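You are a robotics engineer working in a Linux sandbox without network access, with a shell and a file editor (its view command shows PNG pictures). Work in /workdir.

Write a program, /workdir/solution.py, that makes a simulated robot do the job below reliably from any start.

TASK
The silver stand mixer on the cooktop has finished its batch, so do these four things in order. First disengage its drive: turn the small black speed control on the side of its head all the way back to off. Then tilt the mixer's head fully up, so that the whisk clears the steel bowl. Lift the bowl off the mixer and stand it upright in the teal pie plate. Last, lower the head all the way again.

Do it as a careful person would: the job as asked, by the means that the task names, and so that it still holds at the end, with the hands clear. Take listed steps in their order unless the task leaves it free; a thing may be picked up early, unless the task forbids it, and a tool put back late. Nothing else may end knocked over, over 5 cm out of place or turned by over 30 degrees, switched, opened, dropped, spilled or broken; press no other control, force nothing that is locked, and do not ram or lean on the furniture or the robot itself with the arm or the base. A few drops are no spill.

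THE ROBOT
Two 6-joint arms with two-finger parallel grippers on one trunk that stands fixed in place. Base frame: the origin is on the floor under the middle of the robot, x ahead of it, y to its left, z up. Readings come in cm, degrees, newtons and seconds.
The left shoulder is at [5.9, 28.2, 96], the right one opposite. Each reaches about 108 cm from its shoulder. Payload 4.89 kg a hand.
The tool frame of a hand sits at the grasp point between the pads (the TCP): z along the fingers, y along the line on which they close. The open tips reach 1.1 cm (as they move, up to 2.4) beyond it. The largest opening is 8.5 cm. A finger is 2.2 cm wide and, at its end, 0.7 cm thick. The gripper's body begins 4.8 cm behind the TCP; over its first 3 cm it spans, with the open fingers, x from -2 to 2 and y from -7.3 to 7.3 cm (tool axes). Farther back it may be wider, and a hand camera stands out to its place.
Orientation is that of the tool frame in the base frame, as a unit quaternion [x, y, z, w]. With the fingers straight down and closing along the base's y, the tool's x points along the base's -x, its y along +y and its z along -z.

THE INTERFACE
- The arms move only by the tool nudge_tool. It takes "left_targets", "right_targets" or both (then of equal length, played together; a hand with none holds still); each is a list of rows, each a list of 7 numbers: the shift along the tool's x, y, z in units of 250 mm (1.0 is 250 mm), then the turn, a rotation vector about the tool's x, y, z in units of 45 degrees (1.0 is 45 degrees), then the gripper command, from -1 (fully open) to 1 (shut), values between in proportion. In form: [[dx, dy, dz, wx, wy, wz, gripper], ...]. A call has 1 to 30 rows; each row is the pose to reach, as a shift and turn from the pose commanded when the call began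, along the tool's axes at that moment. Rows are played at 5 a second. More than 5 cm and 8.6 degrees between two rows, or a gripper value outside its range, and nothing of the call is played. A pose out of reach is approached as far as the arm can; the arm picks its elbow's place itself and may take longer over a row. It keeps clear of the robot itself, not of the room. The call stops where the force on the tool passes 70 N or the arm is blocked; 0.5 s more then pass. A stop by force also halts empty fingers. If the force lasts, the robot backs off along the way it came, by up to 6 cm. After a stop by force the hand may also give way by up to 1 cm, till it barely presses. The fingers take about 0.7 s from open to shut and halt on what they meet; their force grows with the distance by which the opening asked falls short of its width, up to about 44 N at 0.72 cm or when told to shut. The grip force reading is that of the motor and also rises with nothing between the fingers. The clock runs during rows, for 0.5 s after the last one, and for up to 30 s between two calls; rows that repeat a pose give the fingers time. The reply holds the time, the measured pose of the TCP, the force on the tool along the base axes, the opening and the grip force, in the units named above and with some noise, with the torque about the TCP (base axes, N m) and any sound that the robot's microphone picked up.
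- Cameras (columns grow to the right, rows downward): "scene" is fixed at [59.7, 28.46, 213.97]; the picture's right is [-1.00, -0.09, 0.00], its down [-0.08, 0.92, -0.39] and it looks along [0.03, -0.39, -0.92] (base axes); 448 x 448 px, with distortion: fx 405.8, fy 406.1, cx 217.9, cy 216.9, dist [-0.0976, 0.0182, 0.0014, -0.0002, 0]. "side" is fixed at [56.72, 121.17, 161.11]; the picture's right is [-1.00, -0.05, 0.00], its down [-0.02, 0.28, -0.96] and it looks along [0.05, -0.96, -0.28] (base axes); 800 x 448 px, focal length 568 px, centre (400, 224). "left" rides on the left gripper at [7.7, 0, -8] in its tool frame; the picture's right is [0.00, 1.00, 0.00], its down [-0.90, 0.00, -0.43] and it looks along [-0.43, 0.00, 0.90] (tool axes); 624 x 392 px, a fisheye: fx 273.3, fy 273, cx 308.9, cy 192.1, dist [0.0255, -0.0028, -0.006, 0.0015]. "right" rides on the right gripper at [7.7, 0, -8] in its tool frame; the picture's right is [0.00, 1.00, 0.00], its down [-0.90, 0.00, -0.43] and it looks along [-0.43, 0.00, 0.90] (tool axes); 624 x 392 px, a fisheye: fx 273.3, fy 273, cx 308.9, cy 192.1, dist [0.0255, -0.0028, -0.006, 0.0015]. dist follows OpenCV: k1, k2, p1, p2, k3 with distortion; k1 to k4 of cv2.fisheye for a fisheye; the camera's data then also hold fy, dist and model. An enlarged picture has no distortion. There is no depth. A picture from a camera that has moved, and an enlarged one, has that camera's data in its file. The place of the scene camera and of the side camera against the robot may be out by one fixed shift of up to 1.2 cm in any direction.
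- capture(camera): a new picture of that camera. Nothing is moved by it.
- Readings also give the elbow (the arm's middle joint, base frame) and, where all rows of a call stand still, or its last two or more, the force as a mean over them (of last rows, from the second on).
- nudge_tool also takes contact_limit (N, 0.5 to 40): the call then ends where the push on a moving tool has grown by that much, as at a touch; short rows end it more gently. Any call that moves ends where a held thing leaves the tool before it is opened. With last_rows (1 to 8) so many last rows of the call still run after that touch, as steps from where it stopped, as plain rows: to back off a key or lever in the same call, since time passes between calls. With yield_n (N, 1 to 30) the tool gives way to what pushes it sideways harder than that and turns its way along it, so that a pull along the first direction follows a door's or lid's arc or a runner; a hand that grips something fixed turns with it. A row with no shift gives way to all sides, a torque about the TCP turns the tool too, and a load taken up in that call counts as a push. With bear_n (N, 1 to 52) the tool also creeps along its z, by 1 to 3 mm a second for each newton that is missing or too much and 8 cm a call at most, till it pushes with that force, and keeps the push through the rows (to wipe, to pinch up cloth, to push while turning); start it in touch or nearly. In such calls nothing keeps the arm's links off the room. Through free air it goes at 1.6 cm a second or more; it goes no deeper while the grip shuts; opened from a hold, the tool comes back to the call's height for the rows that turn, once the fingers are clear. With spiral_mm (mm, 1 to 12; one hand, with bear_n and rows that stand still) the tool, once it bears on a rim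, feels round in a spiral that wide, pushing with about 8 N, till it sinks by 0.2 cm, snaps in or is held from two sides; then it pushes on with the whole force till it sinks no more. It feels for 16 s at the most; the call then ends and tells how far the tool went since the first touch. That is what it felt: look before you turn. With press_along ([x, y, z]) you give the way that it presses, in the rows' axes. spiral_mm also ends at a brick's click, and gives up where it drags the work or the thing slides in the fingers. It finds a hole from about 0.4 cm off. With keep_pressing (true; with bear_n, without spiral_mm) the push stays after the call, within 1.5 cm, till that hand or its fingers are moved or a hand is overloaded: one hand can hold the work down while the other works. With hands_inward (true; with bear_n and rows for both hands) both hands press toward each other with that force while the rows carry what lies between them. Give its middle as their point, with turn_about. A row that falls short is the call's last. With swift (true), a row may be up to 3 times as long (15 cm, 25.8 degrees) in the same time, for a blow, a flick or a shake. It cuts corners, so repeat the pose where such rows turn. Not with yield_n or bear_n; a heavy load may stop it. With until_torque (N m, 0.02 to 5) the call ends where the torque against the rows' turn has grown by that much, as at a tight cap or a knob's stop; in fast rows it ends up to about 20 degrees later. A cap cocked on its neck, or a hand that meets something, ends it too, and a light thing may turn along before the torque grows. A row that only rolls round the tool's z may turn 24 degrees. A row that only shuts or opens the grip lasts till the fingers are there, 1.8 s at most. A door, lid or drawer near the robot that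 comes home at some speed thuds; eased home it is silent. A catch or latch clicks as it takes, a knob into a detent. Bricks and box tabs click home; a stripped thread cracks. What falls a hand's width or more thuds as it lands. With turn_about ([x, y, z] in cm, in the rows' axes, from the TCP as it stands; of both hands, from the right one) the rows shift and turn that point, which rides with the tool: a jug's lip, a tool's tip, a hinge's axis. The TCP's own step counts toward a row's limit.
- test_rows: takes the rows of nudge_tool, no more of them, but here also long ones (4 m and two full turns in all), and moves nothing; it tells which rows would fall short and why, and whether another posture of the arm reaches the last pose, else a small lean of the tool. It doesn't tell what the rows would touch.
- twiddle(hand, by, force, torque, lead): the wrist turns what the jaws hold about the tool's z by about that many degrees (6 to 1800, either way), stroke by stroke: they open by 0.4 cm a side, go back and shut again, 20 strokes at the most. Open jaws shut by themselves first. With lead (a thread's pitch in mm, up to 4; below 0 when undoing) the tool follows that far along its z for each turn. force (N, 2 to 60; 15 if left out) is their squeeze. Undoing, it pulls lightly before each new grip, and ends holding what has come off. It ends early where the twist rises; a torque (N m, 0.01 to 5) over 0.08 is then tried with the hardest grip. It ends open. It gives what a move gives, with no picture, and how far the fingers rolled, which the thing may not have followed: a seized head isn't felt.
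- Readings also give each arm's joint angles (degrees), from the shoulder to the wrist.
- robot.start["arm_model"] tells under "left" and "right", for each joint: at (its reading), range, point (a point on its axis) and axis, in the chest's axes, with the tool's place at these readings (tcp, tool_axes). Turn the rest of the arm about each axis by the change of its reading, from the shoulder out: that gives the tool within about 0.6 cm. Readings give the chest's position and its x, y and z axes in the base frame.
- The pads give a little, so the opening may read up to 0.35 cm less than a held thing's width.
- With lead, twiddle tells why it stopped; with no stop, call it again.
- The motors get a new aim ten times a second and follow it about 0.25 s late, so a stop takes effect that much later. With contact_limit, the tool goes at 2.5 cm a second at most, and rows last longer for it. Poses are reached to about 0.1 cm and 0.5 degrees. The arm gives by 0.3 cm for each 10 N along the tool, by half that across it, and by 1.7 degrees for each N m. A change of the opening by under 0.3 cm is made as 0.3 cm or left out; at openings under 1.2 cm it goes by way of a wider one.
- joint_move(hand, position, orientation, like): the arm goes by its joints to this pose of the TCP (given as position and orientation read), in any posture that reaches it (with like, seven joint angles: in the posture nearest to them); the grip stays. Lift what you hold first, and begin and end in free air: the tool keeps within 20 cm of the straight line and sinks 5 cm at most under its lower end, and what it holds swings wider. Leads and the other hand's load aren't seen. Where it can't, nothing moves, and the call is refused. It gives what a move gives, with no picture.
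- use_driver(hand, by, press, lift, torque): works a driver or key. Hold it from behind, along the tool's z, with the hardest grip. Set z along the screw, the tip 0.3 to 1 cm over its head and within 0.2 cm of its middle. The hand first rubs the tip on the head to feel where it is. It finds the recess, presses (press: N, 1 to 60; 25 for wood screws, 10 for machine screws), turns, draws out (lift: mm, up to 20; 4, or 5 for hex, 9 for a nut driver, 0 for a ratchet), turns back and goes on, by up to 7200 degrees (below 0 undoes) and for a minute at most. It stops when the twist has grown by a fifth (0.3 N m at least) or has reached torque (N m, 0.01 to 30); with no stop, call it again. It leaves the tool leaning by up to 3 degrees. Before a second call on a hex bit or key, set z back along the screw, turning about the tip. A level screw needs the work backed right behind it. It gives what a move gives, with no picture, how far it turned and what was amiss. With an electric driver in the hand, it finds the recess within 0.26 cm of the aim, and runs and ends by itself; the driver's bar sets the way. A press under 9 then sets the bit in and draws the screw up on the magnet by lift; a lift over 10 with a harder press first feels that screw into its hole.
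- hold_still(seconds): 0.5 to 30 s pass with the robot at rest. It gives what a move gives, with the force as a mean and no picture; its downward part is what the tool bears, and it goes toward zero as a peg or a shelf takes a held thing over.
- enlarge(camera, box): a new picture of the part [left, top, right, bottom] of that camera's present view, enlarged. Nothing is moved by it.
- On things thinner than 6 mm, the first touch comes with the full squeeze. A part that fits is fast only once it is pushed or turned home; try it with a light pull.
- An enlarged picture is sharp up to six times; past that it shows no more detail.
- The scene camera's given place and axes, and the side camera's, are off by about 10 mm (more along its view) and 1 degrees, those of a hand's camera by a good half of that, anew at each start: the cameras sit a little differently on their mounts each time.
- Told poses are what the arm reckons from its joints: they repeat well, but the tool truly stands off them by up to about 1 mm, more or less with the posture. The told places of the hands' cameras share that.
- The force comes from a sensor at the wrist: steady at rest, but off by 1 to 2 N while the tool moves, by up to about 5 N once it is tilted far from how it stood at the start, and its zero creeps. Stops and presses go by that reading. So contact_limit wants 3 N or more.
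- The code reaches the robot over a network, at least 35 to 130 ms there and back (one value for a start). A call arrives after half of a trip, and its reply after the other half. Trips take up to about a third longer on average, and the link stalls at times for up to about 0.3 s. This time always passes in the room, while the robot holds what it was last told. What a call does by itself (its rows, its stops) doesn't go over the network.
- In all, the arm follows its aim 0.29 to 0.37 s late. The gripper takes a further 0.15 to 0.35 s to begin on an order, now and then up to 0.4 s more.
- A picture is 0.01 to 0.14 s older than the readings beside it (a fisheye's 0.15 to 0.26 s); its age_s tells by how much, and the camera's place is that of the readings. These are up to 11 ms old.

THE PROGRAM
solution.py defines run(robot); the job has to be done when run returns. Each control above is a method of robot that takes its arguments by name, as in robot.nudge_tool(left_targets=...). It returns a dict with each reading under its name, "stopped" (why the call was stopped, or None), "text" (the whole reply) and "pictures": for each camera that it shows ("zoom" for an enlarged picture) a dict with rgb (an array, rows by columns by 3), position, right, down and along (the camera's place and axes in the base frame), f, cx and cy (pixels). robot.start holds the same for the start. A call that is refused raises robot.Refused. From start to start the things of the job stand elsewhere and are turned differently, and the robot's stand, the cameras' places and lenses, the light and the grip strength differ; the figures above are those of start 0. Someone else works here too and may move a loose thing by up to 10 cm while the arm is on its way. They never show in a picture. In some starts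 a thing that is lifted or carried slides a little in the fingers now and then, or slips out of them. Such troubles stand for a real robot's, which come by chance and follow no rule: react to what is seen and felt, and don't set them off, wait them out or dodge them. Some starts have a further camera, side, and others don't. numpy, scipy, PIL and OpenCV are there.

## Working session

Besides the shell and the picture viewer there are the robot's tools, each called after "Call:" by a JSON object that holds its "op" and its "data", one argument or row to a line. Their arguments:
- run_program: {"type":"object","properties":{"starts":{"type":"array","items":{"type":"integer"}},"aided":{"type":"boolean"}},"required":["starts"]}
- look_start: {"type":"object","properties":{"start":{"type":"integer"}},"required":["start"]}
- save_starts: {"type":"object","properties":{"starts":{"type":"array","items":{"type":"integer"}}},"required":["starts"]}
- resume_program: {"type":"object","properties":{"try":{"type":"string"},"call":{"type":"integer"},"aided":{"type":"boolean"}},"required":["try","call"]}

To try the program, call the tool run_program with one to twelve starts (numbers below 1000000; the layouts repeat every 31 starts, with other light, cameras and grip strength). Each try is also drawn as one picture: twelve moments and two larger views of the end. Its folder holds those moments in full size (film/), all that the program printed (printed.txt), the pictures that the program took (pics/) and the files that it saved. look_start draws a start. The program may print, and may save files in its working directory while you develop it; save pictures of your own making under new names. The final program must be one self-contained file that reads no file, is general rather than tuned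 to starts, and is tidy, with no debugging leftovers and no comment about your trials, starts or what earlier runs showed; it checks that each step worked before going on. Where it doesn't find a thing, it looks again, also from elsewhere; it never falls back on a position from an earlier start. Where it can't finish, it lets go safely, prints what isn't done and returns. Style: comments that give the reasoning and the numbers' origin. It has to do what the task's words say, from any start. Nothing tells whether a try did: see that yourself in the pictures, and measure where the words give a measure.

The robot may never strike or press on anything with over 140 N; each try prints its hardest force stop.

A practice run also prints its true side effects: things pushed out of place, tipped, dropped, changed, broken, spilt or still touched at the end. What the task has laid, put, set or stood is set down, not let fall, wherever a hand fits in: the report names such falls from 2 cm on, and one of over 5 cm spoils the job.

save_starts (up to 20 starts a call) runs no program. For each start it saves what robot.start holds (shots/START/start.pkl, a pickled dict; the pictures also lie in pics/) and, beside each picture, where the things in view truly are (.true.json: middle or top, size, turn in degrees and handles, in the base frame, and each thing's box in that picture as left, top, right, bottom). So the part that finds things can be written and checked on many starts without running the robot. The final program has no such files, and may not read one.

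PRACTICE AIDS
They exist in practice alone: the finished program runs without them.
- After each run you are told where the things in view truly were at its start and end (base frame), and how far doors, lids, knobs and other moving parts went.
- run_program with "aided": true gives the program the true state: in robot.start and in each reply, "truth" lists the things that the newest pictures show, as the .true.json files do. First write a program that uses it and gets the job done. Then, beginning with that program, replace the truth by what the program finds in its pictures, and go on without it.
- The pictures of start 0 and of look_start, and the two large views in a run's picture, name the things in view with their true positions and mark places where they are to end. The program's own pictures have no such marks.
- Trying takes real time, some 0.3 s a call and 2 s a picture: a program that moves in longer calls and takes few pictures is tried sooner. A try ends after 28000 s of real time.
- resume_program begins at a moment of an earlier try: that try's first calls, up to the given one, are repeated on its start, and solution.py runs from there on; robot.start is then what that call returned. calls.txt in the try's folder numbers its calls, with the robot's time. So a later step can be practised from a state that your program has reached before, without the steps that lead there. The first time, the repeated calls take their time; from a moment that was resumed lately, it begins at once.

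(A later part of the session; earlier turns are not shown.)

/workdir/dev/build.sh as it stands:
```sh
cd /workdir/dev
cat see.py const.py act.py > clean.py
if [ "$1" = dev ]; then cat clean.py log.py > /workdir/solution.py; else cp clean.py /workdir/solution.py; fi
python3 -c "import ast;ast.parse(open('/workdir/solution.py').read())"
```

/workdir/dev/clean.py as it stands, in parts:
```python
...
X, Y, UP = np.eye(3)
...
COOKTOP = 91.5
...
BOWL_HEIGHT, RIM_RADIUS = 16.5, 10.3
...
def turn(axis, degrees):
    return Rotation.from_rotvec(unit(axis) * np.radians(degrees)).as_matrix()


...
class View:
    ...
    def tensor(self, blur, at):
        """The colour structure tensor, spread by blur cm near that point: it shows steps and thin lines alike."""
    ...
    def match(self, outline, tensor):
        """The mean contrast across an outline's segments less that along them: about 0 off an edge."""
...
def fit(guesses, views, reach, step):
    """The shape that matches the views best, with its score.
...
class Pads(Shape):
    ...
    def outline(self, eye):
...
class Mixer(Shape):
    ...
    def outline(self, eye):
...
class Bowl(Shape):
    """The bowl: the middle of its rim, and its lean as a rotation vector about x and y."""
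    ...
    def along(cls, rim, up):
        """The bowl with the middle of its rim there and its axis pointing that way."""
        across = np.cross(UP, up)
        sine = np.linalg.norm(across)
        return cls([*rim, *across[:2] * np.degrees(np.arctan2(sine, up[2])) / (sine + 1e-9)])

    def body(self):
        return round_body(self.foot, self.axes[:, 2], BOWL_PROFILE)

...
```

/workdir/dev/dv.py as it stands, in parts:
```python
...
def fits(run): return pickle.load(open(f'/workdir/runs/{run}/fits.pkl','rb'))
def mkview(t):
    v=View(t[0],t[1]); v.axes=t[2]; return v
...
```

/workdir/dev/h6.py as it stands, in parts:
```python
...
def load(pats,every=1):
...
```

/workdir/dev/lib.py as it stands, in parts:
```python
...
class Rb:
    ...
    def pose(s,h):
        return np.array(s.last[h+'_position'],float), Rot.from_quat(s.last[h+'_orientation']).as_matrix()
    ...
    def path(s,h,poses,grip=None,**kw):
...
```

```bash
cd /workdir/dev; cat act.py
```

```text
# ---------------------------------------------------------------- the arms

class Trouble(Exception):
    """A step didn't go as it should."""


def need(condition, otherwise):
    if not condition:
        raise Trouble(otherwise)


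def camera_pose(eye, target, x_hint):
    """The hand's pose that puts its camera at eye, looking at target."""
    axes = frame(target - eye, x_hint) @ turn(Y, CAMERA_PITCH)
    return eye - axes @ CAMERA, axes


class Arm:
    def __init__(self, robot, side):
        self.robot, self.side = robot, side
        self.command = -1.0
        self.read(robot.start)
        self.aim = self.position, self.axes
        self.camera = CAMERA
        self.pad_views = []
        self.calibrate(robot.start["pictures"][side])

    def read(self, reply):
        self.position = np.array(reply[f"{self.side}_position"])
        self.axes = Rotation.from_quat(reply[f"{self.side}_orientation"]).as_matrix()
        self.force = np.array(reply.get(f"{self.side}_mean force", reply[f"{self.side}_force"]))
        self.gap = reply[f"{self.side}_finger_gap"]

    def calibrate(self, picture):
        """Finds the camera's true place on the hand from where the open pads show in its pictures."""
        view = View(picture, CAMERA)
        view.axes = self.axes.T @ view.axes
        self.pad_views.append(view)
        self.camera = CAMERA - fit([Pads([0, 0, 0])], self.pad_views, [2.0, 1.4, 2.4], 0.16).position

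    def look(self, close_up=None):
        """A view from this hand; with close_up, an enlarged one of that point."""
        picture = self.robot.capture(camera=self.side)["pictures"][self.side]
        if self.command == -1 and len(self.pad_views) < 2:      # a second background guards against a false match
            self.calibrate(picture)
        view = View(picture, self.position + self.axes @ self.camera)
        if close_up is None:
            return view
        height, width = picture["rgb"].shape[:2]
        half = 90
        x, y = np.clip(view.project(close_up), half, [width - half, height - half]).astype(int).tolist()
        reply = self.robot.enlarge(camera=self.side, box=[x - half, y - half, x + half, y + half])
        return View(reply["pictures"]["zoom"], view.eye)

    def follow(self, poses, **options):
        """Plays poses on from the one last commanded, and rests at the end. Tells why it stopped, if it did."""
        # Two rows at rest let the arm settle, and give a mean force.
        poses = [*poses, poses[-1], poses[-1]]
        for first in range(0, len(poses), 30):
            part, (origin, axes) = poses[first:first + 30], self.aim
            rows = [[*(axes.T @ (p - origin) / 25).tolist(),
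                     *(Rotation.from_matrix(axes.T @ r).as_rotvec(degrees=True) / 45).tolist(), self.command]
                    for p, r in part]
            reply = self.robot.nudge_tool(**{f"{self.side}_targets": rows}, **options)
            self.read(reply)
            self.aim = (self.position, self.axes) if reply["stopped"] else part[-1]
            if reply["stopped"]:
                return reply["stopped"]
        return None

    def line(self, position, axes, step):
        origin, start = self.aim
        twist = Rotation.from_matrix(start.T @ axes).as_rotvec(degrees=True)
        count = int(max(np.linalg.norm(position - origin) / step, np.linalg.norm(twist) / (2 * step))) + 1
        return [(origin + (position - origin) * k, start @ Rotation.from_rotvec(twist * k, degrees=True).as_matrix())
                for k in np.arange(1, count + 1) / count]

    def travel(self, position, axes=None, step=3.0):
        """Goes straight through free air, step cm a row."""
        self.aim = self.position, self.axes
        stopped = self.follow(self.line(position, self.axes if axes is None else axes, step))
        need(not stopped, f"the {self.side} arm was stopped ({stopped})")
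        need(np.linalg.norm(self.position - position) < 1.0, f"the {self.side} arm fell short")

    def feel(self, shift, limit=4.0):
        """Goes slowly by this shift till it touches something; tells whether it did."""
        self.aim = self.position, self.axes
        return bool(self.follow(self.line(self.position + shift, self.axes, 0.3), contact_limit=limit))

    def ease(self, shift):
        """Shifts the commanded pose; against something stiff this changes the push rather than the place."""
        self.follow(self.line(self.aim[0] + shift, self.aim[1], 0.3))

    def grip(self, gap):
        self.command = max(-1.0, 1 - 2 * gap / WIDE_OPEN)
        self.follow([self.aim])


# ---------------------------------------------------------------- the job

class Job:
    def __init__(self, robot):
        self.robot = robot
        self.left, self.right = Arm(robot, "left"), Arm(robot, "right")
        self.mixer = self.bowl = self.plate = None
        self.head_stop = 0          # the stop that the head should rest on, if any; a running mixer's is down

    # ---- the mixer

    def find_mixer(self):
        """Searches all within the arms' reach. One view alone leaves distance and turn in doubt, so two must agree."""
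        tilts = np.linspace(0, HEAD_RANGE, 6) if self.head_stop is None else [self.head_stop]
        guesses = [Mixer([90, -10, COOKTOP + HINGE_HEIGHT, yaw, tilt]) for yaw in range(-18, 19, 6) for tilt in tilts]
        views = []
        for station in STATIONS:
            self.left.travel(*camera_pose(np.array(station), STATION_TARGET, X + Y))
            views.append(self.left.look())
            if len(views) > 1:
                mixer = fit(guesses, views[-2:], [22, 28, 0], 1.3)
                if mixer.score >= MIXER_SEEN:
                    return mixer
        raise Trouble("the mixer is not to be seen")

    def look_at_mixer(self):
        """Measures the mixer's place and its head's tilt from the side, with the left hand."""
        self.mixer = self.mixer or self.find_mixer()
        for offset, reach in SIDE_VIEWS:
            self.left.travel(self.mixer.at(offset), self.mixer.axes @ SIDE_HAND)
            guesses = [self.mixer.tilted(tilt) for tilt in np.linspace(0, HEAD_RANGE, 11)]
            seen = fit(guesses, [self.left.look()], [reach, reach, 0.8], 0.8)
            if seen.score >= MIXER_SEEN:
                # It stands on the cooktop, which gives its height better than the picture does.
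                self.mixer = Mixer([*seen.position[:2], COOKTOP + HINGE_HEIGHT, seen.yaw, seen.tilt])
                return
        self.mixer = None
        raise Trouble("the mixer is lost from sight")

    # ---- the speed control

    @staticmethod
    def dial_pose(dial, roll, distance):
        """The left hand with its fingertips' leading edge on the dial's axis, this far out from the head."""
        axes = dial.axes @ turn(-Y, roll) @ DIAL_HAND
        return dial.position + distance * dial.axes[:, 1] - axes @ [-FINGER_HALF_WIDTH, 0, FINGERTIP], axes

    def look_at_dial(self):
        rough = Dial([*self.mixer.on_head(DIAL), 0], self.mixer.axes)
        guesses = [rough.at_pose([*rough.position, angle]) for angle in np.arange(0, DIAL_RANGE + 1, 10)]
        self.left.grip(DIAL_GAP)
        for roll, distance in ((0, 8), (20, 11), (0, 5)):
            self.left.travel(*self.dial_pose(rough, roll, distance))
            dial = fit(guesses, [self.left.look(close_up=rough.position)], [1.4, 0, 1.4], 0.14)
            if dial.score >= DIAL_SEEN:
                return dial
        raise Trouble("the speed control is not to be seen")

    def turn_dial(self, dial):
        """One stroke toward off. The disc is round, so the pinch holds even where it isn't along the paddle."""
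        left, out = self.left, dial.axes[:, 1]
        roll = np.clip(dial.angle, 0, DIAL_STROKE)
        left.travel(*self.dial_pose(dial, roll, 2.5), step=2)
        try:
            need(left.feel(-4.5 * out), "the fingers didn't meet the head")
            depth = (left.position - self.dial_pose(dial, roll, 0)[0]) @ out
            need(depth < 0.8, "the fingers met the speed control instead of straddling it")
            left.ease(0.5 * out)            # the tips reach farther as they shut
            left.grip(0)
            need(abs(left.gap - 2 * DISC_RADIUS) < 0.7, "the fingers missed the speed control")
            position, axes = left.aim
            turns = [turn(out, angle) for angle in np.linspace(0, roll + DIAL_OVERRUN, 16)[1:]]
            left.follow([(dial.position + q @ (position - dial.position), q @ axes) for q in turns])
        finally:
            left.grip(DIAL_GAP)
            left.travel(left.position + 5 * out, step=1.5)

    def switch_off(self):
        self.look_at_mixer()
        dial = self.look_at_dial()
        for _ in range(int(DIAL_RANGE / DIAL_STROKE) + 1):
            self.turn_dial(dial)
            dial = self.look_at_dial()
            if dial.angle < DIAL_OFF:
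                return
        raise Trouble(f"the speed control still stands {dial.angle:.0f} degrees from off")

    # ---- the head

    def hub_pose(self, tilt, distance=0.0, hold=PINCH):
        """The right hand this far short of that hold on the hub. It pitches only half as much as the head.

        Pitched as much as the head, the wrist would be out of reach at the top; the hub pivots on the fingers.
        """
        spot, tool_point = hold
        axes = self.mixer.axes @ turn(Y, tilt / 2) @ HUB_HAND
        return self.mixer.tilted(tilt).on_head(spot) - axes @ tool_point - distance * axes[:, 2], axes

    def meet_hub(self):
        """Brings the open fingers round the hub, and corrects the mixer's pose by what they see and feel."""
        right, side, hub = self.right, self.mixer.axes[:, 1], [HUB_FACE, 0, HEAD_AXIS]
        for distance in (7, 10):
            right.travel(*self.hub_pose(self.mixer.tilt, distance), step=2)
            seen = fit([self.mixer], [right.look()], [1.5, 1.5, 1.5], 0.4)
            if seen.score >= FRONT_SEEN:
                break
        need(seen.score >= FRONT_SEEN, "the head's nose is not to be seen")
        error = (seen.on_head(hub) - self.mixer.on_head(hub)) @ self.mixer.head_axes
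        self.mixer = self.mixer.shifted(error[1] * side)
        if self.mixer.tilt != self.head_stop:
            self.mixer = self.mixer.tilted(self.mixer.tilt + np.degrees(error[2] / -HUB_FACE))
        right.grip(HUB_GAP)
        right.travel(*self.hub_pose(self.mixer.tilt, 2.5), step=1.5)
        ahead = right.axes[:, 2]
        need(right.feel(5 * ahead), "the fingers didn't meet the head's nose")
        right.ease(-0.45 * ahead)           # the tips reach farther as they shut
        depth = (right.position - self.hub_pose(self.mixer.tilt)[0]) @ ahead
        self.mixer = self.mixer.shifted(depth * ahead)

    def swing(self, tilt, goal, hold, zero):
        """Takes the held head along its arc till it is felt to stand against the stop at goal.

        zero is what the force sensor read before the hand took hold.
        """
        right, sign = self.right, np.sign(goal - HEAD_RANGE / 2)
        offset = np.zeros(3)

        def way(at):
            return sign * unit(np.cross(self.mixer.axes[:, 1], self.hub_pose(at, 0, hold)[0] - self.mixer.position))

        def go(to):
            """Goes on to that tilt and gives the force that the head then sets against the way."""
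            nonlocal tilt, offset
            # A push across the arc comes of errors in the hinge's place; beyond a light one, give way.
            push = right.force - zero
            across = push - way(tilt) * (push @ way(tilt))
            offset = offset + (across - np.clip(across, -8, 8)) / ARM_STIFFNESS
            poses = [self.hub_pose(at, 0, hold) for at in np.linspace(tilt, to, int(abs(to - tilt) / 1.2) + 2)[1:]]
            stopped = right.follow([(position + offset, axes) for position, axes in poses])
            need(not stopped, f"the head's swing was stopped ({stopped})")
            need(hold is PROP or right.gap > 1.7 * HUB_RADIUS, "the hub slipped out of the fingers")
            tilt = to
            return (zero - right.force) @ way(tilt)

        near, load = goal - sign * 3, HEAD_LOAD if hold is PROP else 0.0
        if sign * (near - tilt) > 2 * PROP_PLAY:
            for to in np.linspace(tilt, near, int(abs(near - tilt) / 12) + 2)[1:]:
                load = go(to)
                need(hold is PINCH or load > HEAD_LOAD / 3, "the hub slipped off the fingers")
        # Degree by degree now: at the stop the force grows by over 10 N for each, beyond the head's own load.
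        for _ in range(15):
            force = go(tilt + sign)
            if force > max(load, 0) + 6:
                go(tilt - sign * 0.8 * force / HEAD_STIFFNESS)      # unwind the arm before letting go
                return
        raise Trouble("the head's stop was not felt")

    def foot_pose(self, out, up):
        """The left hand's shut fingertips on the foot's front corner, leaning away from the bowl."""
        axes = self.mixer.axes @ FOOT_HAND
        return self.mixer.at(FOOT_SPOT + out * FOOT_OUT + up * UP) - axes @ [FINGER_HALF_WIDTH, 0, FINGERTIP], axes

    def hold_foot(self):
        """The hinge is stiff enough to tip the whole mixer backward, so the left hand holds its foot down."""
        left = self.left
        left.travel(*self.foot_pose(3, 3), step=2)
        left.travel(*self.foot_pose(0, 1.5), step=1)
        free = left.force[2]
        need(left.feel(-3 * UP, 6), "the fingers didn't meet the mixer's foot")
        left.ease(-FOOT_PRESS * UP)
        need(left.force[2] - free > 10, "the fingers don't bear on the mixer's foot")

    def raise_head(self):
        left, right = self.left, self.right
        left.grip(0)
        left.travel(*self.foot_pose(14, 16))
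        try:
            self.meet_hub()
            start = self.mixer.tilt - PROP_PLAY
            right.travel(*self.hub_pose(start, 0, PROP), step=1)
            right.grip(0)
            self.hold_foot()
            self.head_stop = None
            self.swing(start, HEAD_RANGE, PROP, right.force)
        finally:
            self.leave_hub()
            left.ease(2 * UP)
            left.travel(*self.foot_pose(14, 16), step=2)
            left.grip(WIDE_OPEN)

    def lower_head(self):
        right = self.right
        try:
            self.meet_hub()
            zero = right.force
            right.grip(0)
            need(abs(right.gap - 2 * HUB_RADIUS) < 0.4, "the fingers missed the hub")
            self.head_stop = None
            self.swing(self.mixer.tilt, 0, PINCH, zero)
        finally:
            self.leave_hub()

    def leave_hub(self):
        self.right.grip(WIDE_OPEN)
        self.right.travel(self.right.position - 14 * self.right.axes[:, 2], step=2)

    def set_head(self, goal):
        """Brings the head against its stop at goal."""
        self.look_at_mixer()
        at_stop = self.head_stop is not None and abs(self.mixer.tilt - self.head_stop) < HEAD_AT_STOP
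        self.mixer = self.mixer.tilted(self.head_stop if at_stop else np.clip(self.mixer.tilt, 0, HEAD_RANGE))
        self.right.travel(*self.hub_pose(self.mixer.tilt, 15))
        if goal > 0:
            self.raise_head()
        else:
            self.lower_head()
        self.head_stop = goal
        self.look_at_mixer()
        need(abs(self.mixer.tilt - goal) < HEAD_AT_STOP, f"the head stands at {self.mixer.tilt:.0f} degrees")

    # ---- the bowl

    def find_standing_bowl(self, views):
        bowl = fit([self.bowl], views, [2.4, 2.4, 2.4], 0.6)
        return bowl if bowl.score >= BOWL_SEEN else None

    def find_stray_bowl(self, views):
        """It may have been moved, stand askew on an edge or lie on its shoulder."""
        foot = np.array([*self.bowl.foot[:2], COOKTOP + 2.4])
        axes = [UP] + [turn(UP, way) @ turn(X, lean) @ UP for lean in (15, 30, 45)
                       for way in range(0, 360, 900 // lean)]
        bowl = fit([Bowl.along(foot + BOWL_HEIGHT * up, up) for up in axes], views, [15, 15, 1.2], 1.2)
        return bowl if bowl.score >= BOWL_SEEN else None

    def find_held_bowl(self, views):
        need(self.left.gap > RIM_HELD[0], "the bowl slipped out of the fingers")
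        guesses = [HeldBowl([sink, swing, droop], self.left) for sink in np.arange(-0.6, 3, 0.4)
                   for swing in range(-21, 22, 3) for droop in range(-3, 16, 3)]
        held = fit(guesses, views, [0, 0, 0], 0.5)
        return held.bowl if held.score >= HELD_SEEN else None

    def find_plate(self, views):
        plate, score = fit_plate(views, self.bowl, self.mixer.at(WATCH_TARGET), 36)
        if score < PLATE_SEEN and self.plate is not None:
            # Under the bowl only a shaded sliver of it shows: too little for a search, enough for a check.
            plate, score = fit_plate(views, self.bowl, self.plate, 2.4)
            return plate if score >= PLATE_GLIMPSED else None
        return plate if score >= PLATE_SEEN else None

    def look_at_bowl(self, find):
        """Measures bowl and plate with both hands' cameras; the right one watches from one place after another."""
        left_view = self.left.look()
        for offset in WATCH_EYES:
            eye = self.mixer.at(offset)
            if self.plate is not None:
                eye[0] = min(eye[0], self.plate[0] - WATCH_DISTANCE)
            position, axes = camera_pose(eye, self.mixer.at(WATCH_TARGET), -X)
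            if np.linalg.norm(position - self.right.position) > 3:
                self.right.travel(position, axes)
            views = [self.right.look(), left_view]
            bowl = find(views)
            if bowl is not None:
                self.bowl = bowl
                plate = self.find_plate(views)
                if plate is not None:
                    self.plate = plate
                    return
        raise Trouble(f"the {'bowl' if bowl is None else 'plate'} is not to be seen")

    def recover_bowl(self):
        """Finds the bowl wherever it has got to, and rights it if it has tipped over."""
        for _ in range(3):
            # From above, its rim shows whichever way it leans. The hand stays in reach and beside the raised head.
            x, y, _ = (self.bowl.position - self.mixer.position) @ self.mixer.axes
            above = self.mixer.at([min(x - 5, -14), max(y + 3, 22), 8])
            self.left.travel(above, self.mixer.axes @ ABOVE_HAND, step=2)
            self.robot.hold_still(seconds=10)       # on its shoulder it rolls about for a while
            self.look_at_bowl(self.find_stray_bowl)
            if self.bowl.lean < BOWL_BALANCE:
                return
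            self.right_bowl()
        raise Trouble("the bowl lies on its shoulder")

    def right_bowl(self):
        """Pushes the rim's highest point back from inside, till the bowl rocks onto its foot."""
        left, up, axes = self.left, self.bowl.axes[:, 2], self.mixer.axes @ PUSH_HAND
        back = -unit(up * [1, 1, 0])
        top = self.bowl.position + RIM_RADIUS * unit(UP - up[2] * up) - FINGERTIP * axes[:, 2]
        left.grip(0)
        left.travel(top - 6 * back + 5 * UP, axes, step=2)
        left.feel(-6.7 * UP)
        left.feel(15 * back, 5)             # the last 8 cm turn it by 20 degrees
        left.travel(left.position + 6 * UP, step=2)

    def rim_pose(self, distance):
        """The left hand this far short of straddling the rim."""
        axes = self.bowl.axes @ RIM_HAND
        return self.bowl.position + self.bowl.axes @ RIM_PINCH - distance * axes[:, 2], axes

    def take_bowl(self):
        left = self.left
        left.grip(RIM_GAP)
        for distance, aside in ((9, [-7, 7, 0]), (7, [0, 0, 0])):
            position, axes = self.rim_pose(distance)
            left.travel(position + aside, axes, step=2)
            bowl = fit([self.bowl], [left.look()], [2, 2, 1], 0.5)
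            need(bowl.score >= RIM_SEEN, "the bowl is not where it was")
            self.bowl = bowl
        left.travel(*self.rim_pose(5), step=1)
        need(not left.feel(5 * left.axes[:, 2], 5), "the fingers met the bowl's rim")
        left.grip(0)
        need(RIM_HELD[0] < left.gap < RIM_HELD[1], "the fingers missed the bowl's rim")

    def carry(self, shift):
        """Takes the held bowl by this level shift, upright and at carrying height, and looks at it anew."""
        left, bowl = self.left, self.bowl
        rim = np.array([*bowl.position[:2] + shift, CARRY_HEIGHT + BOWL_HEIGHT])
        if bowl.lean > 15:                  # its foot needs room to swing under it
            left.travel(left.position + (rim[2] - bowl.position[2]) * UP, step=1.0)
            bowl = bowl.shifted((rim[2] - bowl.position[2]) * UP)
        self.bowl = Bowl([*rim, 0, 0])
        left.travel(rim + bowl.axes.T @ (left.position - bowl.position), bowl.axes.T @ left.axes, step=1.0)
        self.look_at_bowl(self.find_held_bowl)

    def lower_bowl(self):
        """Lowers the held bowl till it touches; tells whether that was on the plate's floor, not on its rim."""
        left, start = self.left, self.left.position[2]
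        drop = self.bowl.foot[2] - COOKTOP - PLATE_FLOOR
        touched = left.feel(-(drop + 1.5) * UP)
        self.look_at_bowl(self.find_held_bowl)
        return touched and start - left.position[2] > drop - 1.0 and self.bowl_in_plate()

    def place_bowl(self):
        """Carries the bowl in short legs; each allows for a slide in the fingers and for a shifted plate."""
        for _ in range(20):
            here = self.bowl.position
            on_mixer = np.linalg.norm((here - self.mixer.at([WHISK_X, 0, 0]))[:2]) < RIM_RADIUS
            way = ((self.mixer.at(BESIDE_MIXER) if on_mixer else self.plate) - here)[:2]
            distance = np.linalg.norm(way)
            if distance < PLATE_AIM and self.bowl.lean < BOWL_UPRIGHT:
                if self.lower_bowl():
                    return
                self.carry(0)
            elif self.bowl.foot[2] < CARRY_HEIGHT - 0.6:
                self.carry(0)               # up first, or it would drag what is under it along
            else:
                self.carry(way / max(1, distance / CARRY_LEG))
        raise Trouble("the bowl doesn't come to stand in the plate")

    def release_bowl(self, standing):
        """Lets go and draws back; a bowl that is still in the air is first set down where it is."""
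        left = self.left
        if left.command == 1 and left.gap > RIM_HELD[0]:
            if not standing:
                start = left.position
                left.feel(-7 * UP)
                self.bowl = self.bowl.shifted(left.position - start)
            left.ease(-0.15 * UP)           # the touch took 4 N of its weight; this gives the rest over
        left.grip(RIM_GAP)
        left.travel(left.position - 9 * left.axes[:, 2], step=1.5)

    def bowl_in_plate(self):
        bowl = self.bowl
        return (np.linalg.norm((bowl.foot - self.plate)[:2]) < PLATE_CENTRED and bowl.lean < 2 * BOWL_UPRIGHT
                and bowl.foot[2] < COOKTOP + PLATE_FLOOR + 1.2)

    def move_bowl(self):
        if self.bowl is None:
            self.bowl = Bowl([*self.mixer.at([WHISK_X, 0, FOOT_HEIGHT + BOWL_HEIGHT - HINGE_HEIGHT]), 0, 0])
            self.look_at_bowl(self.find_standing_bowl)
        else:
            self.recover_bowl()
        if not self.bowl_in_plate():
            standing = False
            try:
                self.take_bowl()
                self.place_bowl()
                standing = True
            finally:
                self.release_bowl(standing)
            self.look_at_bowl(self.find_standing_bowl)
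            need(self.bowl_in_plate(), "the bowl doesn't stand in the plate")
        self.left.travel(np.array([*self.left.position[:2], max(self.left.position[2], COOKTOP + 35)]))
        self.left.grip(WIDE_OPEN)


def run(robot):
    job = Job(robot)
    steps = [("turn the speed control off", job.switch_off),
             ("tilt the head up", lambda: job.set_head(HEAD_RANGE)),
             ("stand the bowl in the plate", job.move_bowl),
             ("lower the head", lambda: job.set_head(0))]
    for done, (name, step) in enumerate(steps):
        for _ in range(TRIES):
            try:
                step()
                break
            except (Trouble, robot.Refused) as trouble:
                print(f"Trying to {name}: {trouble}.")
        else:
            print("Not done: " + "; ".join(name for name, _ in steps[done:]) + ".")
            return
    print("Done.")
```

```bash
cd /workdir/dev; cat t3.py; echo ------; cat t2.py; echo ------; cat log.py; echo ------; cat inject.py; ls /workdir; ls /workdir/tries 2>/dev/null | tail -30
```

```text
from clean import *
import dv,pickle,sys,time,glob
from multiprocessing import Pool
np.set_printoptions(precision=1,suppress=True,linewidth=170)
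def one(path):
    F=pickle.load(open(path,'rb')); out=[]
    for f in [f for f in F if f['kind']=='Bowl' and f['reach'][0]>10][:3]:
        views=[dv.mkview(v) for v in f['views']]; b=f['truth']['mixing bowl']
        foot=Bowl(f['guesses'][0]).foot
        axes = [UP] + [turn(UP, way) @ turn(X, lean) @ UP for lean in (15, 30, 45) for way in range(0, 360, 900 // lean)]
        r=fit([Bowl.along(foot + BOWL_HEIGHT * up, up) for up in axes], views, [15, 15, 1.2], 1.2); o=Bowl(f['pose'])
        e=lambda r: np.append(r.position-8.25*r.axes[:,2]-b['centre'],r.lean-b['tilt'])
        out.append(f"{path[14:25]} tilt {b['tilt']} old {f['score']:.2f} {e(o)} new {r.score:.2f} {e(r)} {r.pose[3:]}")
    return out
with Pool(4) as p:
    for o in p.map(one,sorted(glob.glob('/workdir/runs/01[89]_*/fits.pkl'))):
        for l in o: print(l)
------
from clean import *
import dv,pickle,sys,time
np.set_printoptions(precision=2,suppress=True,linewidth=170)
ims=[]
F=pickle.load(open('/workdir/runs/020_start17/fits.pkl','rb'))
for f in [f for f in F if f['kind']=='Bowl'][-2:]:
    views=[dv.mkview(v) for v in f['views']]; r=Bowl(f['pose'])
    ims+=[dv.draw(v,r.outline(v.eye),1) for v in views]
dv.tile('t2',ims,2)
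------


# ======================================================= DEV LOGGING
import pickle as _pk, time as _time
np.set_printoptions(precision=2, suppress=True, linewidth=200)
_L = dict(fits=[], truth={}, robot=None, job=None)
def _truth(reply):
    tr = reply.get("truth")
    if tr:
        for t in (tr["things"] if isinstance(tr, dict) else tr): _L["truth"][t["name"]] = t
class _Spy:
    def __init__(s, r): s._r = r; s.start = r.start; s.Refused = r.Refused; _truth(r.start)
    def __getattr__(s, n):
        f = getattr(s._r, n)
        def g(**k):
            r = f(**k); _truth(r)
            if n in ("capture", "enlarge"):
                for p in r["pictures"].values():
                    p["cam"] = k["camera"]; p["truth"] = dict(_L["truth"]); p["fresh"] = [t["name"] for t in (r.get("truth") or [])]
                    a = getattr(_L["job"], k["camera"], None)
                    if a is not None: p["tool"] = (a.position, a.axes, a.gap)
            if n == "nudge_tool":
                h = "left" if "left_targets" in k else "right"
                import sys; fr = sys._getframe(1); names = []
                while fr and len(names) < 4:
                    if fr.f_code.co_name not in ("follow", "g", "<lambda>"): names.append(fr.f_code.co_name)
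                    fr = fr.f_back
                print("  .", h[0], "<".join(names[:2]), r["t"], np.array(r[h + "_position"]), "F", np.array(r.get(h + "_mean force", r[h + "_force"])), "gap", r[h + "_finger_gap"], r[h + "_gripper_force"],
                      *(["| L", np.array(r["left_force"]), r["left_position"][2]] if "go" in names else []), (r["stopped"] or "")[:150], *[v for kk, v in r.items() if "sound" in kk or "hear" in kk])
            return r
        return g
def _true_pose(shape):
    T = _L["truth"]
    try:
        if isinstance(shape, Mixer): h = T["silver mixer head"]; return np.array([*h["pivot"], np.degrees(np.arctan2(-h["axis"][0], h["axis"][1])), h["now"]])
        if isinstance(shape, Dial): d = T["silver mixer speed dial"]; return np.array([*d["pivot"], d["now"]])
        if isinstance(shape, Bowl): b = T["mixing bowl"]; return np.array([*(np.array(b["centre"]) + [0, 0, 8.25]), 0, 0]), b.get("tilt")
    except KeyError: pass
_fit, _fit_plate, _run, _Job = fit, fit_plate, run, Job
def fit(guesses, views, reach, step, *a, **k):
    t0 = _time.time(); r = _fit(guesses, views, reach, step, *a, **k); t = _true_pose(r); extra = ""
    if isinstance(r, HeldBowl) and "mixing bowl" in _L["truth"]:
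        b = _L["truth"]["mixing bowl"]; extra = "lean %s ERR %s true tilt %s" % (r.bowl.pose[3:], np.append(r.bowl.position - 8.25 * r.bowl.axes[:, 2] - b["centre"], r.bowl.lean - b["tilt"]), b["tilt"])
    if isinstance(t, tuple): t, extra = t[0], "true tilt %s" % t[1]
    print("FIT", type(r).__name__, [v.data.get("cam", "")[:1] for v in views], r.pose, "score %.2f" % r.score, *(["ERR", r.pose - t] if t is not None else []), extra, "%.1fs" % (_time.time() - t0))
    _L["fits"].append(dict(kind=type(r).__name__, views=[(v.data, v.eye, v.axes) for v in views], guesses=[g.pose for g in guesses], reach=reach, step=step, pose=r.pose, score=r.score, truth=dict(_L["truth"])))
    return r
def fit_plate(views, bowl, near, reach):
    c, s = _fit_plate(views, bowl, near, reach); t = _L["truth"].get("pie plate")
    print("FIT plate", c, "score %.2f" % s, *(["ERR", (c - t["centre"])[:2]] if t else []))
    _L["fits"].append(dict(kind="plate", views=[(v.data, v.eye, v.axes) for v in views], bowl=bowl.pose, near=near, reach=reach, pose=c, score=s, truth=dict(_L["truth"])))
    return c, s
class Job(_Job):
    def __init__(self, robot):
        _L["job"] = self; super().__init__(robot)
def run(robot):
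    import builtins, io
    out = open("log.txt", "w"); real = builtins.print
    def quiet(*a, **k):
        real(*a, file=out, flush=True)
        if a and isinstance(a[0], str) and a[0].startswith(("Try", "Not", "Done")): real(*a)
    globals()["print"] = quiet
    try: _run(_Spy(robot))
    finally: _pk.dump(_L["fits"], open("fits.pkl", "wb"))
------


# ======================================================= DEV: lets the bowl go once in the middle of a carry
_carry = Job.carry
def _carry_drop(self, shift):
    S = _L.setdefault("inj", dict(done=False))
    if "k" not in S:
        rng = np.random.default_rng(int(abs(self.robot.start["pictures"]["scene"]["position"].sum()) * 1e4))
        S["k"] = MODES[int(rng.integers(0, len(MODES)))]
    left, bowl = self.left, self.bowl
    for f in np.linspace(0.05, 1, 40):
        p = bowl.position[:2] + f * np.asarray(shift)
        hit = p[1] - self.mixer.position[1] > S["k"][1] if S["k"][0] == "foot" else np.linalg.norm(p - self.plate[:2]) < S["k"][1]
        if hit and not S["done"]:
            S["done"] = True
            rim = np.array([*bowl.position[:2] + shift, CARRY_HEIGHT + BOWL_HEIGHT])
            self.bowl = Bowl([*rim, 0, 0])
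            goal = rim + bowl.axes.T @ (left.position - bowl.position)
            left.travel(left.position + f * (goal - left.position), bowl.axes.T @ left.axes, step=1.0)
            left.grip(2.2); left.grip(2.2)
            print("Trying INJECTED drop", S["k"], "at", p)
            raise Trouble("the left arm was stopped (injected)")
    return _carry(self, shift)
Job.carry = _carry_drop
MODES = [("foot", 11), ("foot", 12.5), ("plate", 12), ("plate", 10.5), ("plate", 7)]
dev
pics
runs
shots
solution.py
start0
summ.py
```

```bash
cd /workdir/dev; bash build.sh dev; cat > t5.py <<'EOF'
from clean import *
import dv,pickle,sys,time,glob
from multiprocessing import Pool
np.set_printoptions(precision=1,suppress=True,linewidth=190)
def per(r,views,blur=0.17):
    return [float(v.match(r.outline(v.eye),v.tensor(blur,r.position))) for v in views]
def one(path):
    F=pickle.load(open(path,'rb')); out=[]
    for f in [f for f in F if f['kind']=='Bowl' and f['reach'][0]>10][:6]:
        views=[dv.mkview(v) for v in f['views']]; b=f['truth']['mixing bowl']
        foot=Bowl(f['guesses'][0]).foot
        axes = [UP] + [turn(UP, way) @ turn(X, lean) @ UP for lean in (15, 30, 45) for way in range(0, 360, 900 // lean)]
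        r=fit([Bowl.along(foot + BOWL_HEIGHT * up, up) for up in axes], views, [15, 15, 1.2], 1.2)
        e=lambda r: np.append(r.position-8.25*r.axes[:,2]-b['centre'],r.lean-b['tilt'])
        out.append(f"{path[14:25]} tilt {b['tilt']} c {np.array(b['centre'])} new {r.score:.2f} per {np.round(per(r,views),2).tolist()} low {r.body()[:,2].min()-COOKTOP:.1f} err {e(r)} lean {r.pose[3:]}")
    return out
with Pool(4) as p:
    for o in p.map(one,sorted(glob.glob('/workdir/runs/01[89]_*/fits.pkl')+glob.glob('/workdir/runs/020_*/fits.pkl'))):
        for l in o: print(l)
EOF
nproc; time python3 t5.py
```

```text
2
018_start11 tilt 46 c [ 74.2   0.9 100.8] new 0.46 per [0.48, 0.44] low -0.5 err [ 1.5  0.7 -0.4 -2. ] lean [-34.6 -27.1]
018_start12 tilt 47 c [ 83.1   2.4 100.8] new 0.37 per [0.41, 0.33] low -0.1 err [ 0.  -0.4 -0.2 -1.7] lean [27.9 35.6]
018_start12 tilt 48 c [ 83.6   2.8 100.7] new 0.35 per [0.41, 0.29] low -0.1 err [-0.3 -0.6  0.  -2.9] lean [25.3 37.3]
018_start12 tilt 48 c [ 83.6   2.8 100.7] new 0.33 per [0.34, 0.32] low -0.1 err [-0.4 -0.7  0.1 -4.9] lean [25.1 35.1]
018_start12 tilt 48 c [ 83.6   2.8 100.7] new 0.34 per [0.33, 0.35] low -0.1 err [ 0.7 -0.1 -0.1 -1.7] lean [26.2 38.1]
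018_start12 tilt 48 c [ 83.6   2.8 100.7] new 0.40 per [0.46, 0.34] low -0.2 err [ 0.3 -0.  -0.2 -0.8] lean [25.5 39.7]
018_start12 tilt 48 c [ 83.6   2.8 100.7] new 0.21 per [0.28, 0.13] low -2.6 err [-30.1   0.5  -2.3 -26.2] lean [-21.5  -3.5]
018_start19 tilt 36 c [ 77.5   6.3 101.1] new 0.35 per [0.4, 0.3] low 0.8 err [ 2.2 -0.8  0.6  5.9] lean [26.4 32.6]
018_start28 tilt 46 c [ 80.5   2.9 100.8] new 0.45 per [0.4, 0.5] low 0.1 err [-0.6  0.5  0.1  0.9] lean [-37.   28.8]
018_start9/ tilt 46 c [ 85.2   9.1 100.8] new 0.36 per [0.39, 0.34] low -0.1 err [ 1.3  0.6  0.  -3.2] lean [-13.5  40.6]
018_start9/ tilt 48 c [ 85.7   6.9 100.7] new 0.37 per [0.42, 0.33] low 0.2 err [ 0.8 -0.3  0.3 -1.8] lean [ 1.9 46.2]
019_start11 tilt 48 c [ 87.6   1.2 100.7] new 0.39 per [0.37, 0.41] low -0.1 err [ 0.8 -0.2 -0.1 -0.1] lean [-33.4  34.4]
019_start11 tilt 48 c [ 74.3   2.4 100.7] new 0.38 per [0.49, 0.26] low -0.4 err [ 0.3  0.  -0.4  0.1] lean [-37.6 -29.9]
019_start11 tilt 22 c [ 78.9  -0.3 101. ] new 0.54 per [0.5, 0.59] low 0.1 err [ 0.3 -0.2  0.1 -0.4] lean [-21.6  -0.8]
019_start12 tilt 35 c [ 71.3   0.  101.2] new 0.37 per [0.4, 0.34] low -0.0 err [-0.1 -0.  -0.2  0.7] lean [35. -7.]
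019_start12 tilt 46 c [ 64.1   2.8 100.8] new 0.56 per [0.64, 0.47] low 0.2 err [-0.   0.   0.1  0.7] lean [ 30.1 -35.7]
019_start12 tilt 31 c [ 65.2   2.4 101.1] new 0.53 per [0.57, 0.48] low -0.2 err [ 0.2 -0.  -0.2  0.6] lean [ 24.3 -20.2]
019_start19 tilt 48 c [ 74.8   1.8 100.7] new 0.43 per [0.45, 0.42] low 0.0 err [ 0.  -0.3  0.1 -0.9] lean [44.5 15.3]
019_start19 tilt 48 c [ 74.8   1.8 100.7] new 0.39 per [0.45, 0.33] low -0.1 err [ 0.3 -0.2 -0.  -0.8] lean [44.6 15.3]
019_start19 tilt 48 c [ 74.8   1.8 100.7] new 0.41 per [0.45, 0.38] low -0.0 err [-0.1 -0.5  0.  -0.8] lean [44.7 15.3]
019_start19 tilt 48 c [ 74.8   1.8 100.7] new 0.42 per [0.43, 0.4] low -0.1 err [-0.1 -0.5  0.  -0.8] lean [44.7 15.4]
019_start19 tilt 48 c [ 74.8   1.8 100.7] new 0.40 per [0.45, 0.36] low -0.0 err [ 0.1 -0.3  0.  -1. ] lean [44.4 15.4]
019_start19 tilt 48 c [ 74.8   1.8 100.7] new 0.41 per [0.44, 0.37] low 0.0 err [-0.2 -0.5  0.1 -0.7] lean [44.8 15.2]
019_start28 tilt 46 c [ 82.5   0.7 100.8] new 0.42 per [0.43, 0.4] low 0.2 err [ 0.1 -0.2  0.1 -0.2] lean [-23.2  39.6]
019_start28 tilt 19 c [ 76.1   0.4 100.9] new 0.59 per [0.53, 0.64] low 0.3 err [-0.   0.1  0.3 -0.9] lean [-18.   -0.2]
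019_start9/ tilt 45 c [ 84.7   9.3 100.8] new 0.33 per [0.32, 0.33] low 0.1 err [ 0.8 -0.1  0.1  0.6] lean [-5.3 45.3]
019_start9/ tilt 45 c [ 84.7   9.3 100.8] new 0.40 per [0.35, 0.46] low 0.0 err [ 0.7 -0.1  0.1 -0.3] lean [-7.8 44.1]
019_start9/ tilt 45 c [ 84.7   9.3 100.8] new 0.22 per [0.22, 0.23] low -4.6 err [-14.5   4.3  -4.6   4.1] lean [23.8 43. ]
019_start9/ tilt 45 c [ 84.7   9.3 100.8] new 0.40 per [0.35, 0.45] low 0.0 err [ 0.7 -0.1  0.  -0.3] lean [-7.8 44. ]
019_start9/ tilt 45 c [ 84.7   9.3 100.8] new 0.24 per [0.22, 0.25] low -4.1 err [-14.8   4.1  -4.1   6.4] lean [27.1 43.6]
019_start9/ tilt 45 c [ 84.7   9.3 100.8] new 0.23 per [0.23, 0.24] low -4.2 err [-14.8   4.1  -4.2   4.4] lean [23.5 43.5]
020_start13 tilt 48 c [ 80.6  11.  100.7] new 0.49 per [0.37, 0.61] low 0.0 err [-0.3 -0.1  0.1  0.2] lean [-48.2   2.3]
020_start13 tilt 17 c [ 80.1   6.1 100.8] new 0.47 per [0.51, 0.44] low 0.4 err [ 0.1 -0.2  0.4  0.4] lean [-17.3  -1.3]
020_start17 tilt 48 c [ 74.2   2.4 100.7] new 0.32 per [0.37, 0.27] low -2.3 err [-15.4  10.1  -2.  -10.5] lean [-37.5  -2. ]
020_start17 tilt 48 c [ 74.2   2.4 100.7] new 0.37 per [0.45, 0.28] low -4.1 err [-12.7  11.7  -3.9  -6.3] lean [-41.7   2. ]
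020_start17 tilt 48 c [ 74.2   2.4 100.7] new 0.30 per [0.41, 0.19] low 0.0 err [-0.2 -0.3  0.1  0.6] lean [35.9 32.7]
020_start17 tilt 48 c [ 76.    4.3 100.7] new 0.37 per [0.39, 0.34] low -0.1 err [ 0.1 -0.3 -0.  -0.8] lean [25.3 39.8]
020_start17 tilt 28 c [ 72.5   5.1 101.1] new 0.44 per [0.44, 0.45] low -0.2 err [-0.1 -0.3 -0.2  0.9] lean [21.7 19.1]
020_start17 tilt 28 c [ 72.5   5.1 101.1] new 0.43 per [0.44, 0.43] low -0.2 err [-0.  -0.3 -0.2  0.2] lean [21.2 18.6]
020_start19 tilt 48 c [ 77.8   3.4 100.7] new 0.37 per [0.43, 0.31] low -0.2 err [ 0.1 -0.5 -0.1 -1.4] lean [36.  29.6]
020_start19 tilt 26 c [ 75.9   6.4 101.1] new 0.45 per [0.4, 0.5] low 0.1 err [-0.3 -0.2  0.1  1.3] lean [18.8 19.8]
020_start3/ tilt 0 c [73.8  7.7 99.8] new 0.47 per [0.46, 0.48] low -0.3 err [ 0.5 -0.5 -0.2  2.3] lean [-1.8 -1.3]
020_start9/ tilt 23 c [ 81.2   4.  101. ] new 0.30 per [0.31, 0.29] low -3.2 err [-16.4   8.8  -3.1  11.6] lean [-34.5  -2.3]
020_start9/ tilt 23 c [ 81.2   4.  101. ] new 0.33 per [0.31, 0.34] low -4.6 err [-14.5  10.5  -4.6  17. ] lean [-40.    1.9]
020_start9/ tilt 23 c [ 81.2   4.  101. ] new 0.29 per [0.27, 0.31] low -5.5 err [-12.8  11.6  -5.5  12.4] lean [-35.2  -3.2]
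020_start9/ tilt 23 c [ 81.2   4.  101. ] new 0.25 per [0.32, 0.19] low -1.9 err [-17.    7.5  -1.9  13.6] lean [-36.5  -1.6]
020_start9/ tilt 23 c [ 81.2   4.  101. ] new 0.28 per [0.23, 0.33] low -3.0 err [-15.2  10.6  -3.2  26.4] lean [-47.6  13.1]
020_start9/ tilt 23 c [ 81.2   4.  101. ] new 0.34 per [0.46, 0.23] low 0.0 err [ 0.8 -0.2  0.  -0.6] lean [16.9 14.7]
real	2m24.367s
user	4m31.405s
sys	0m1.143s
```

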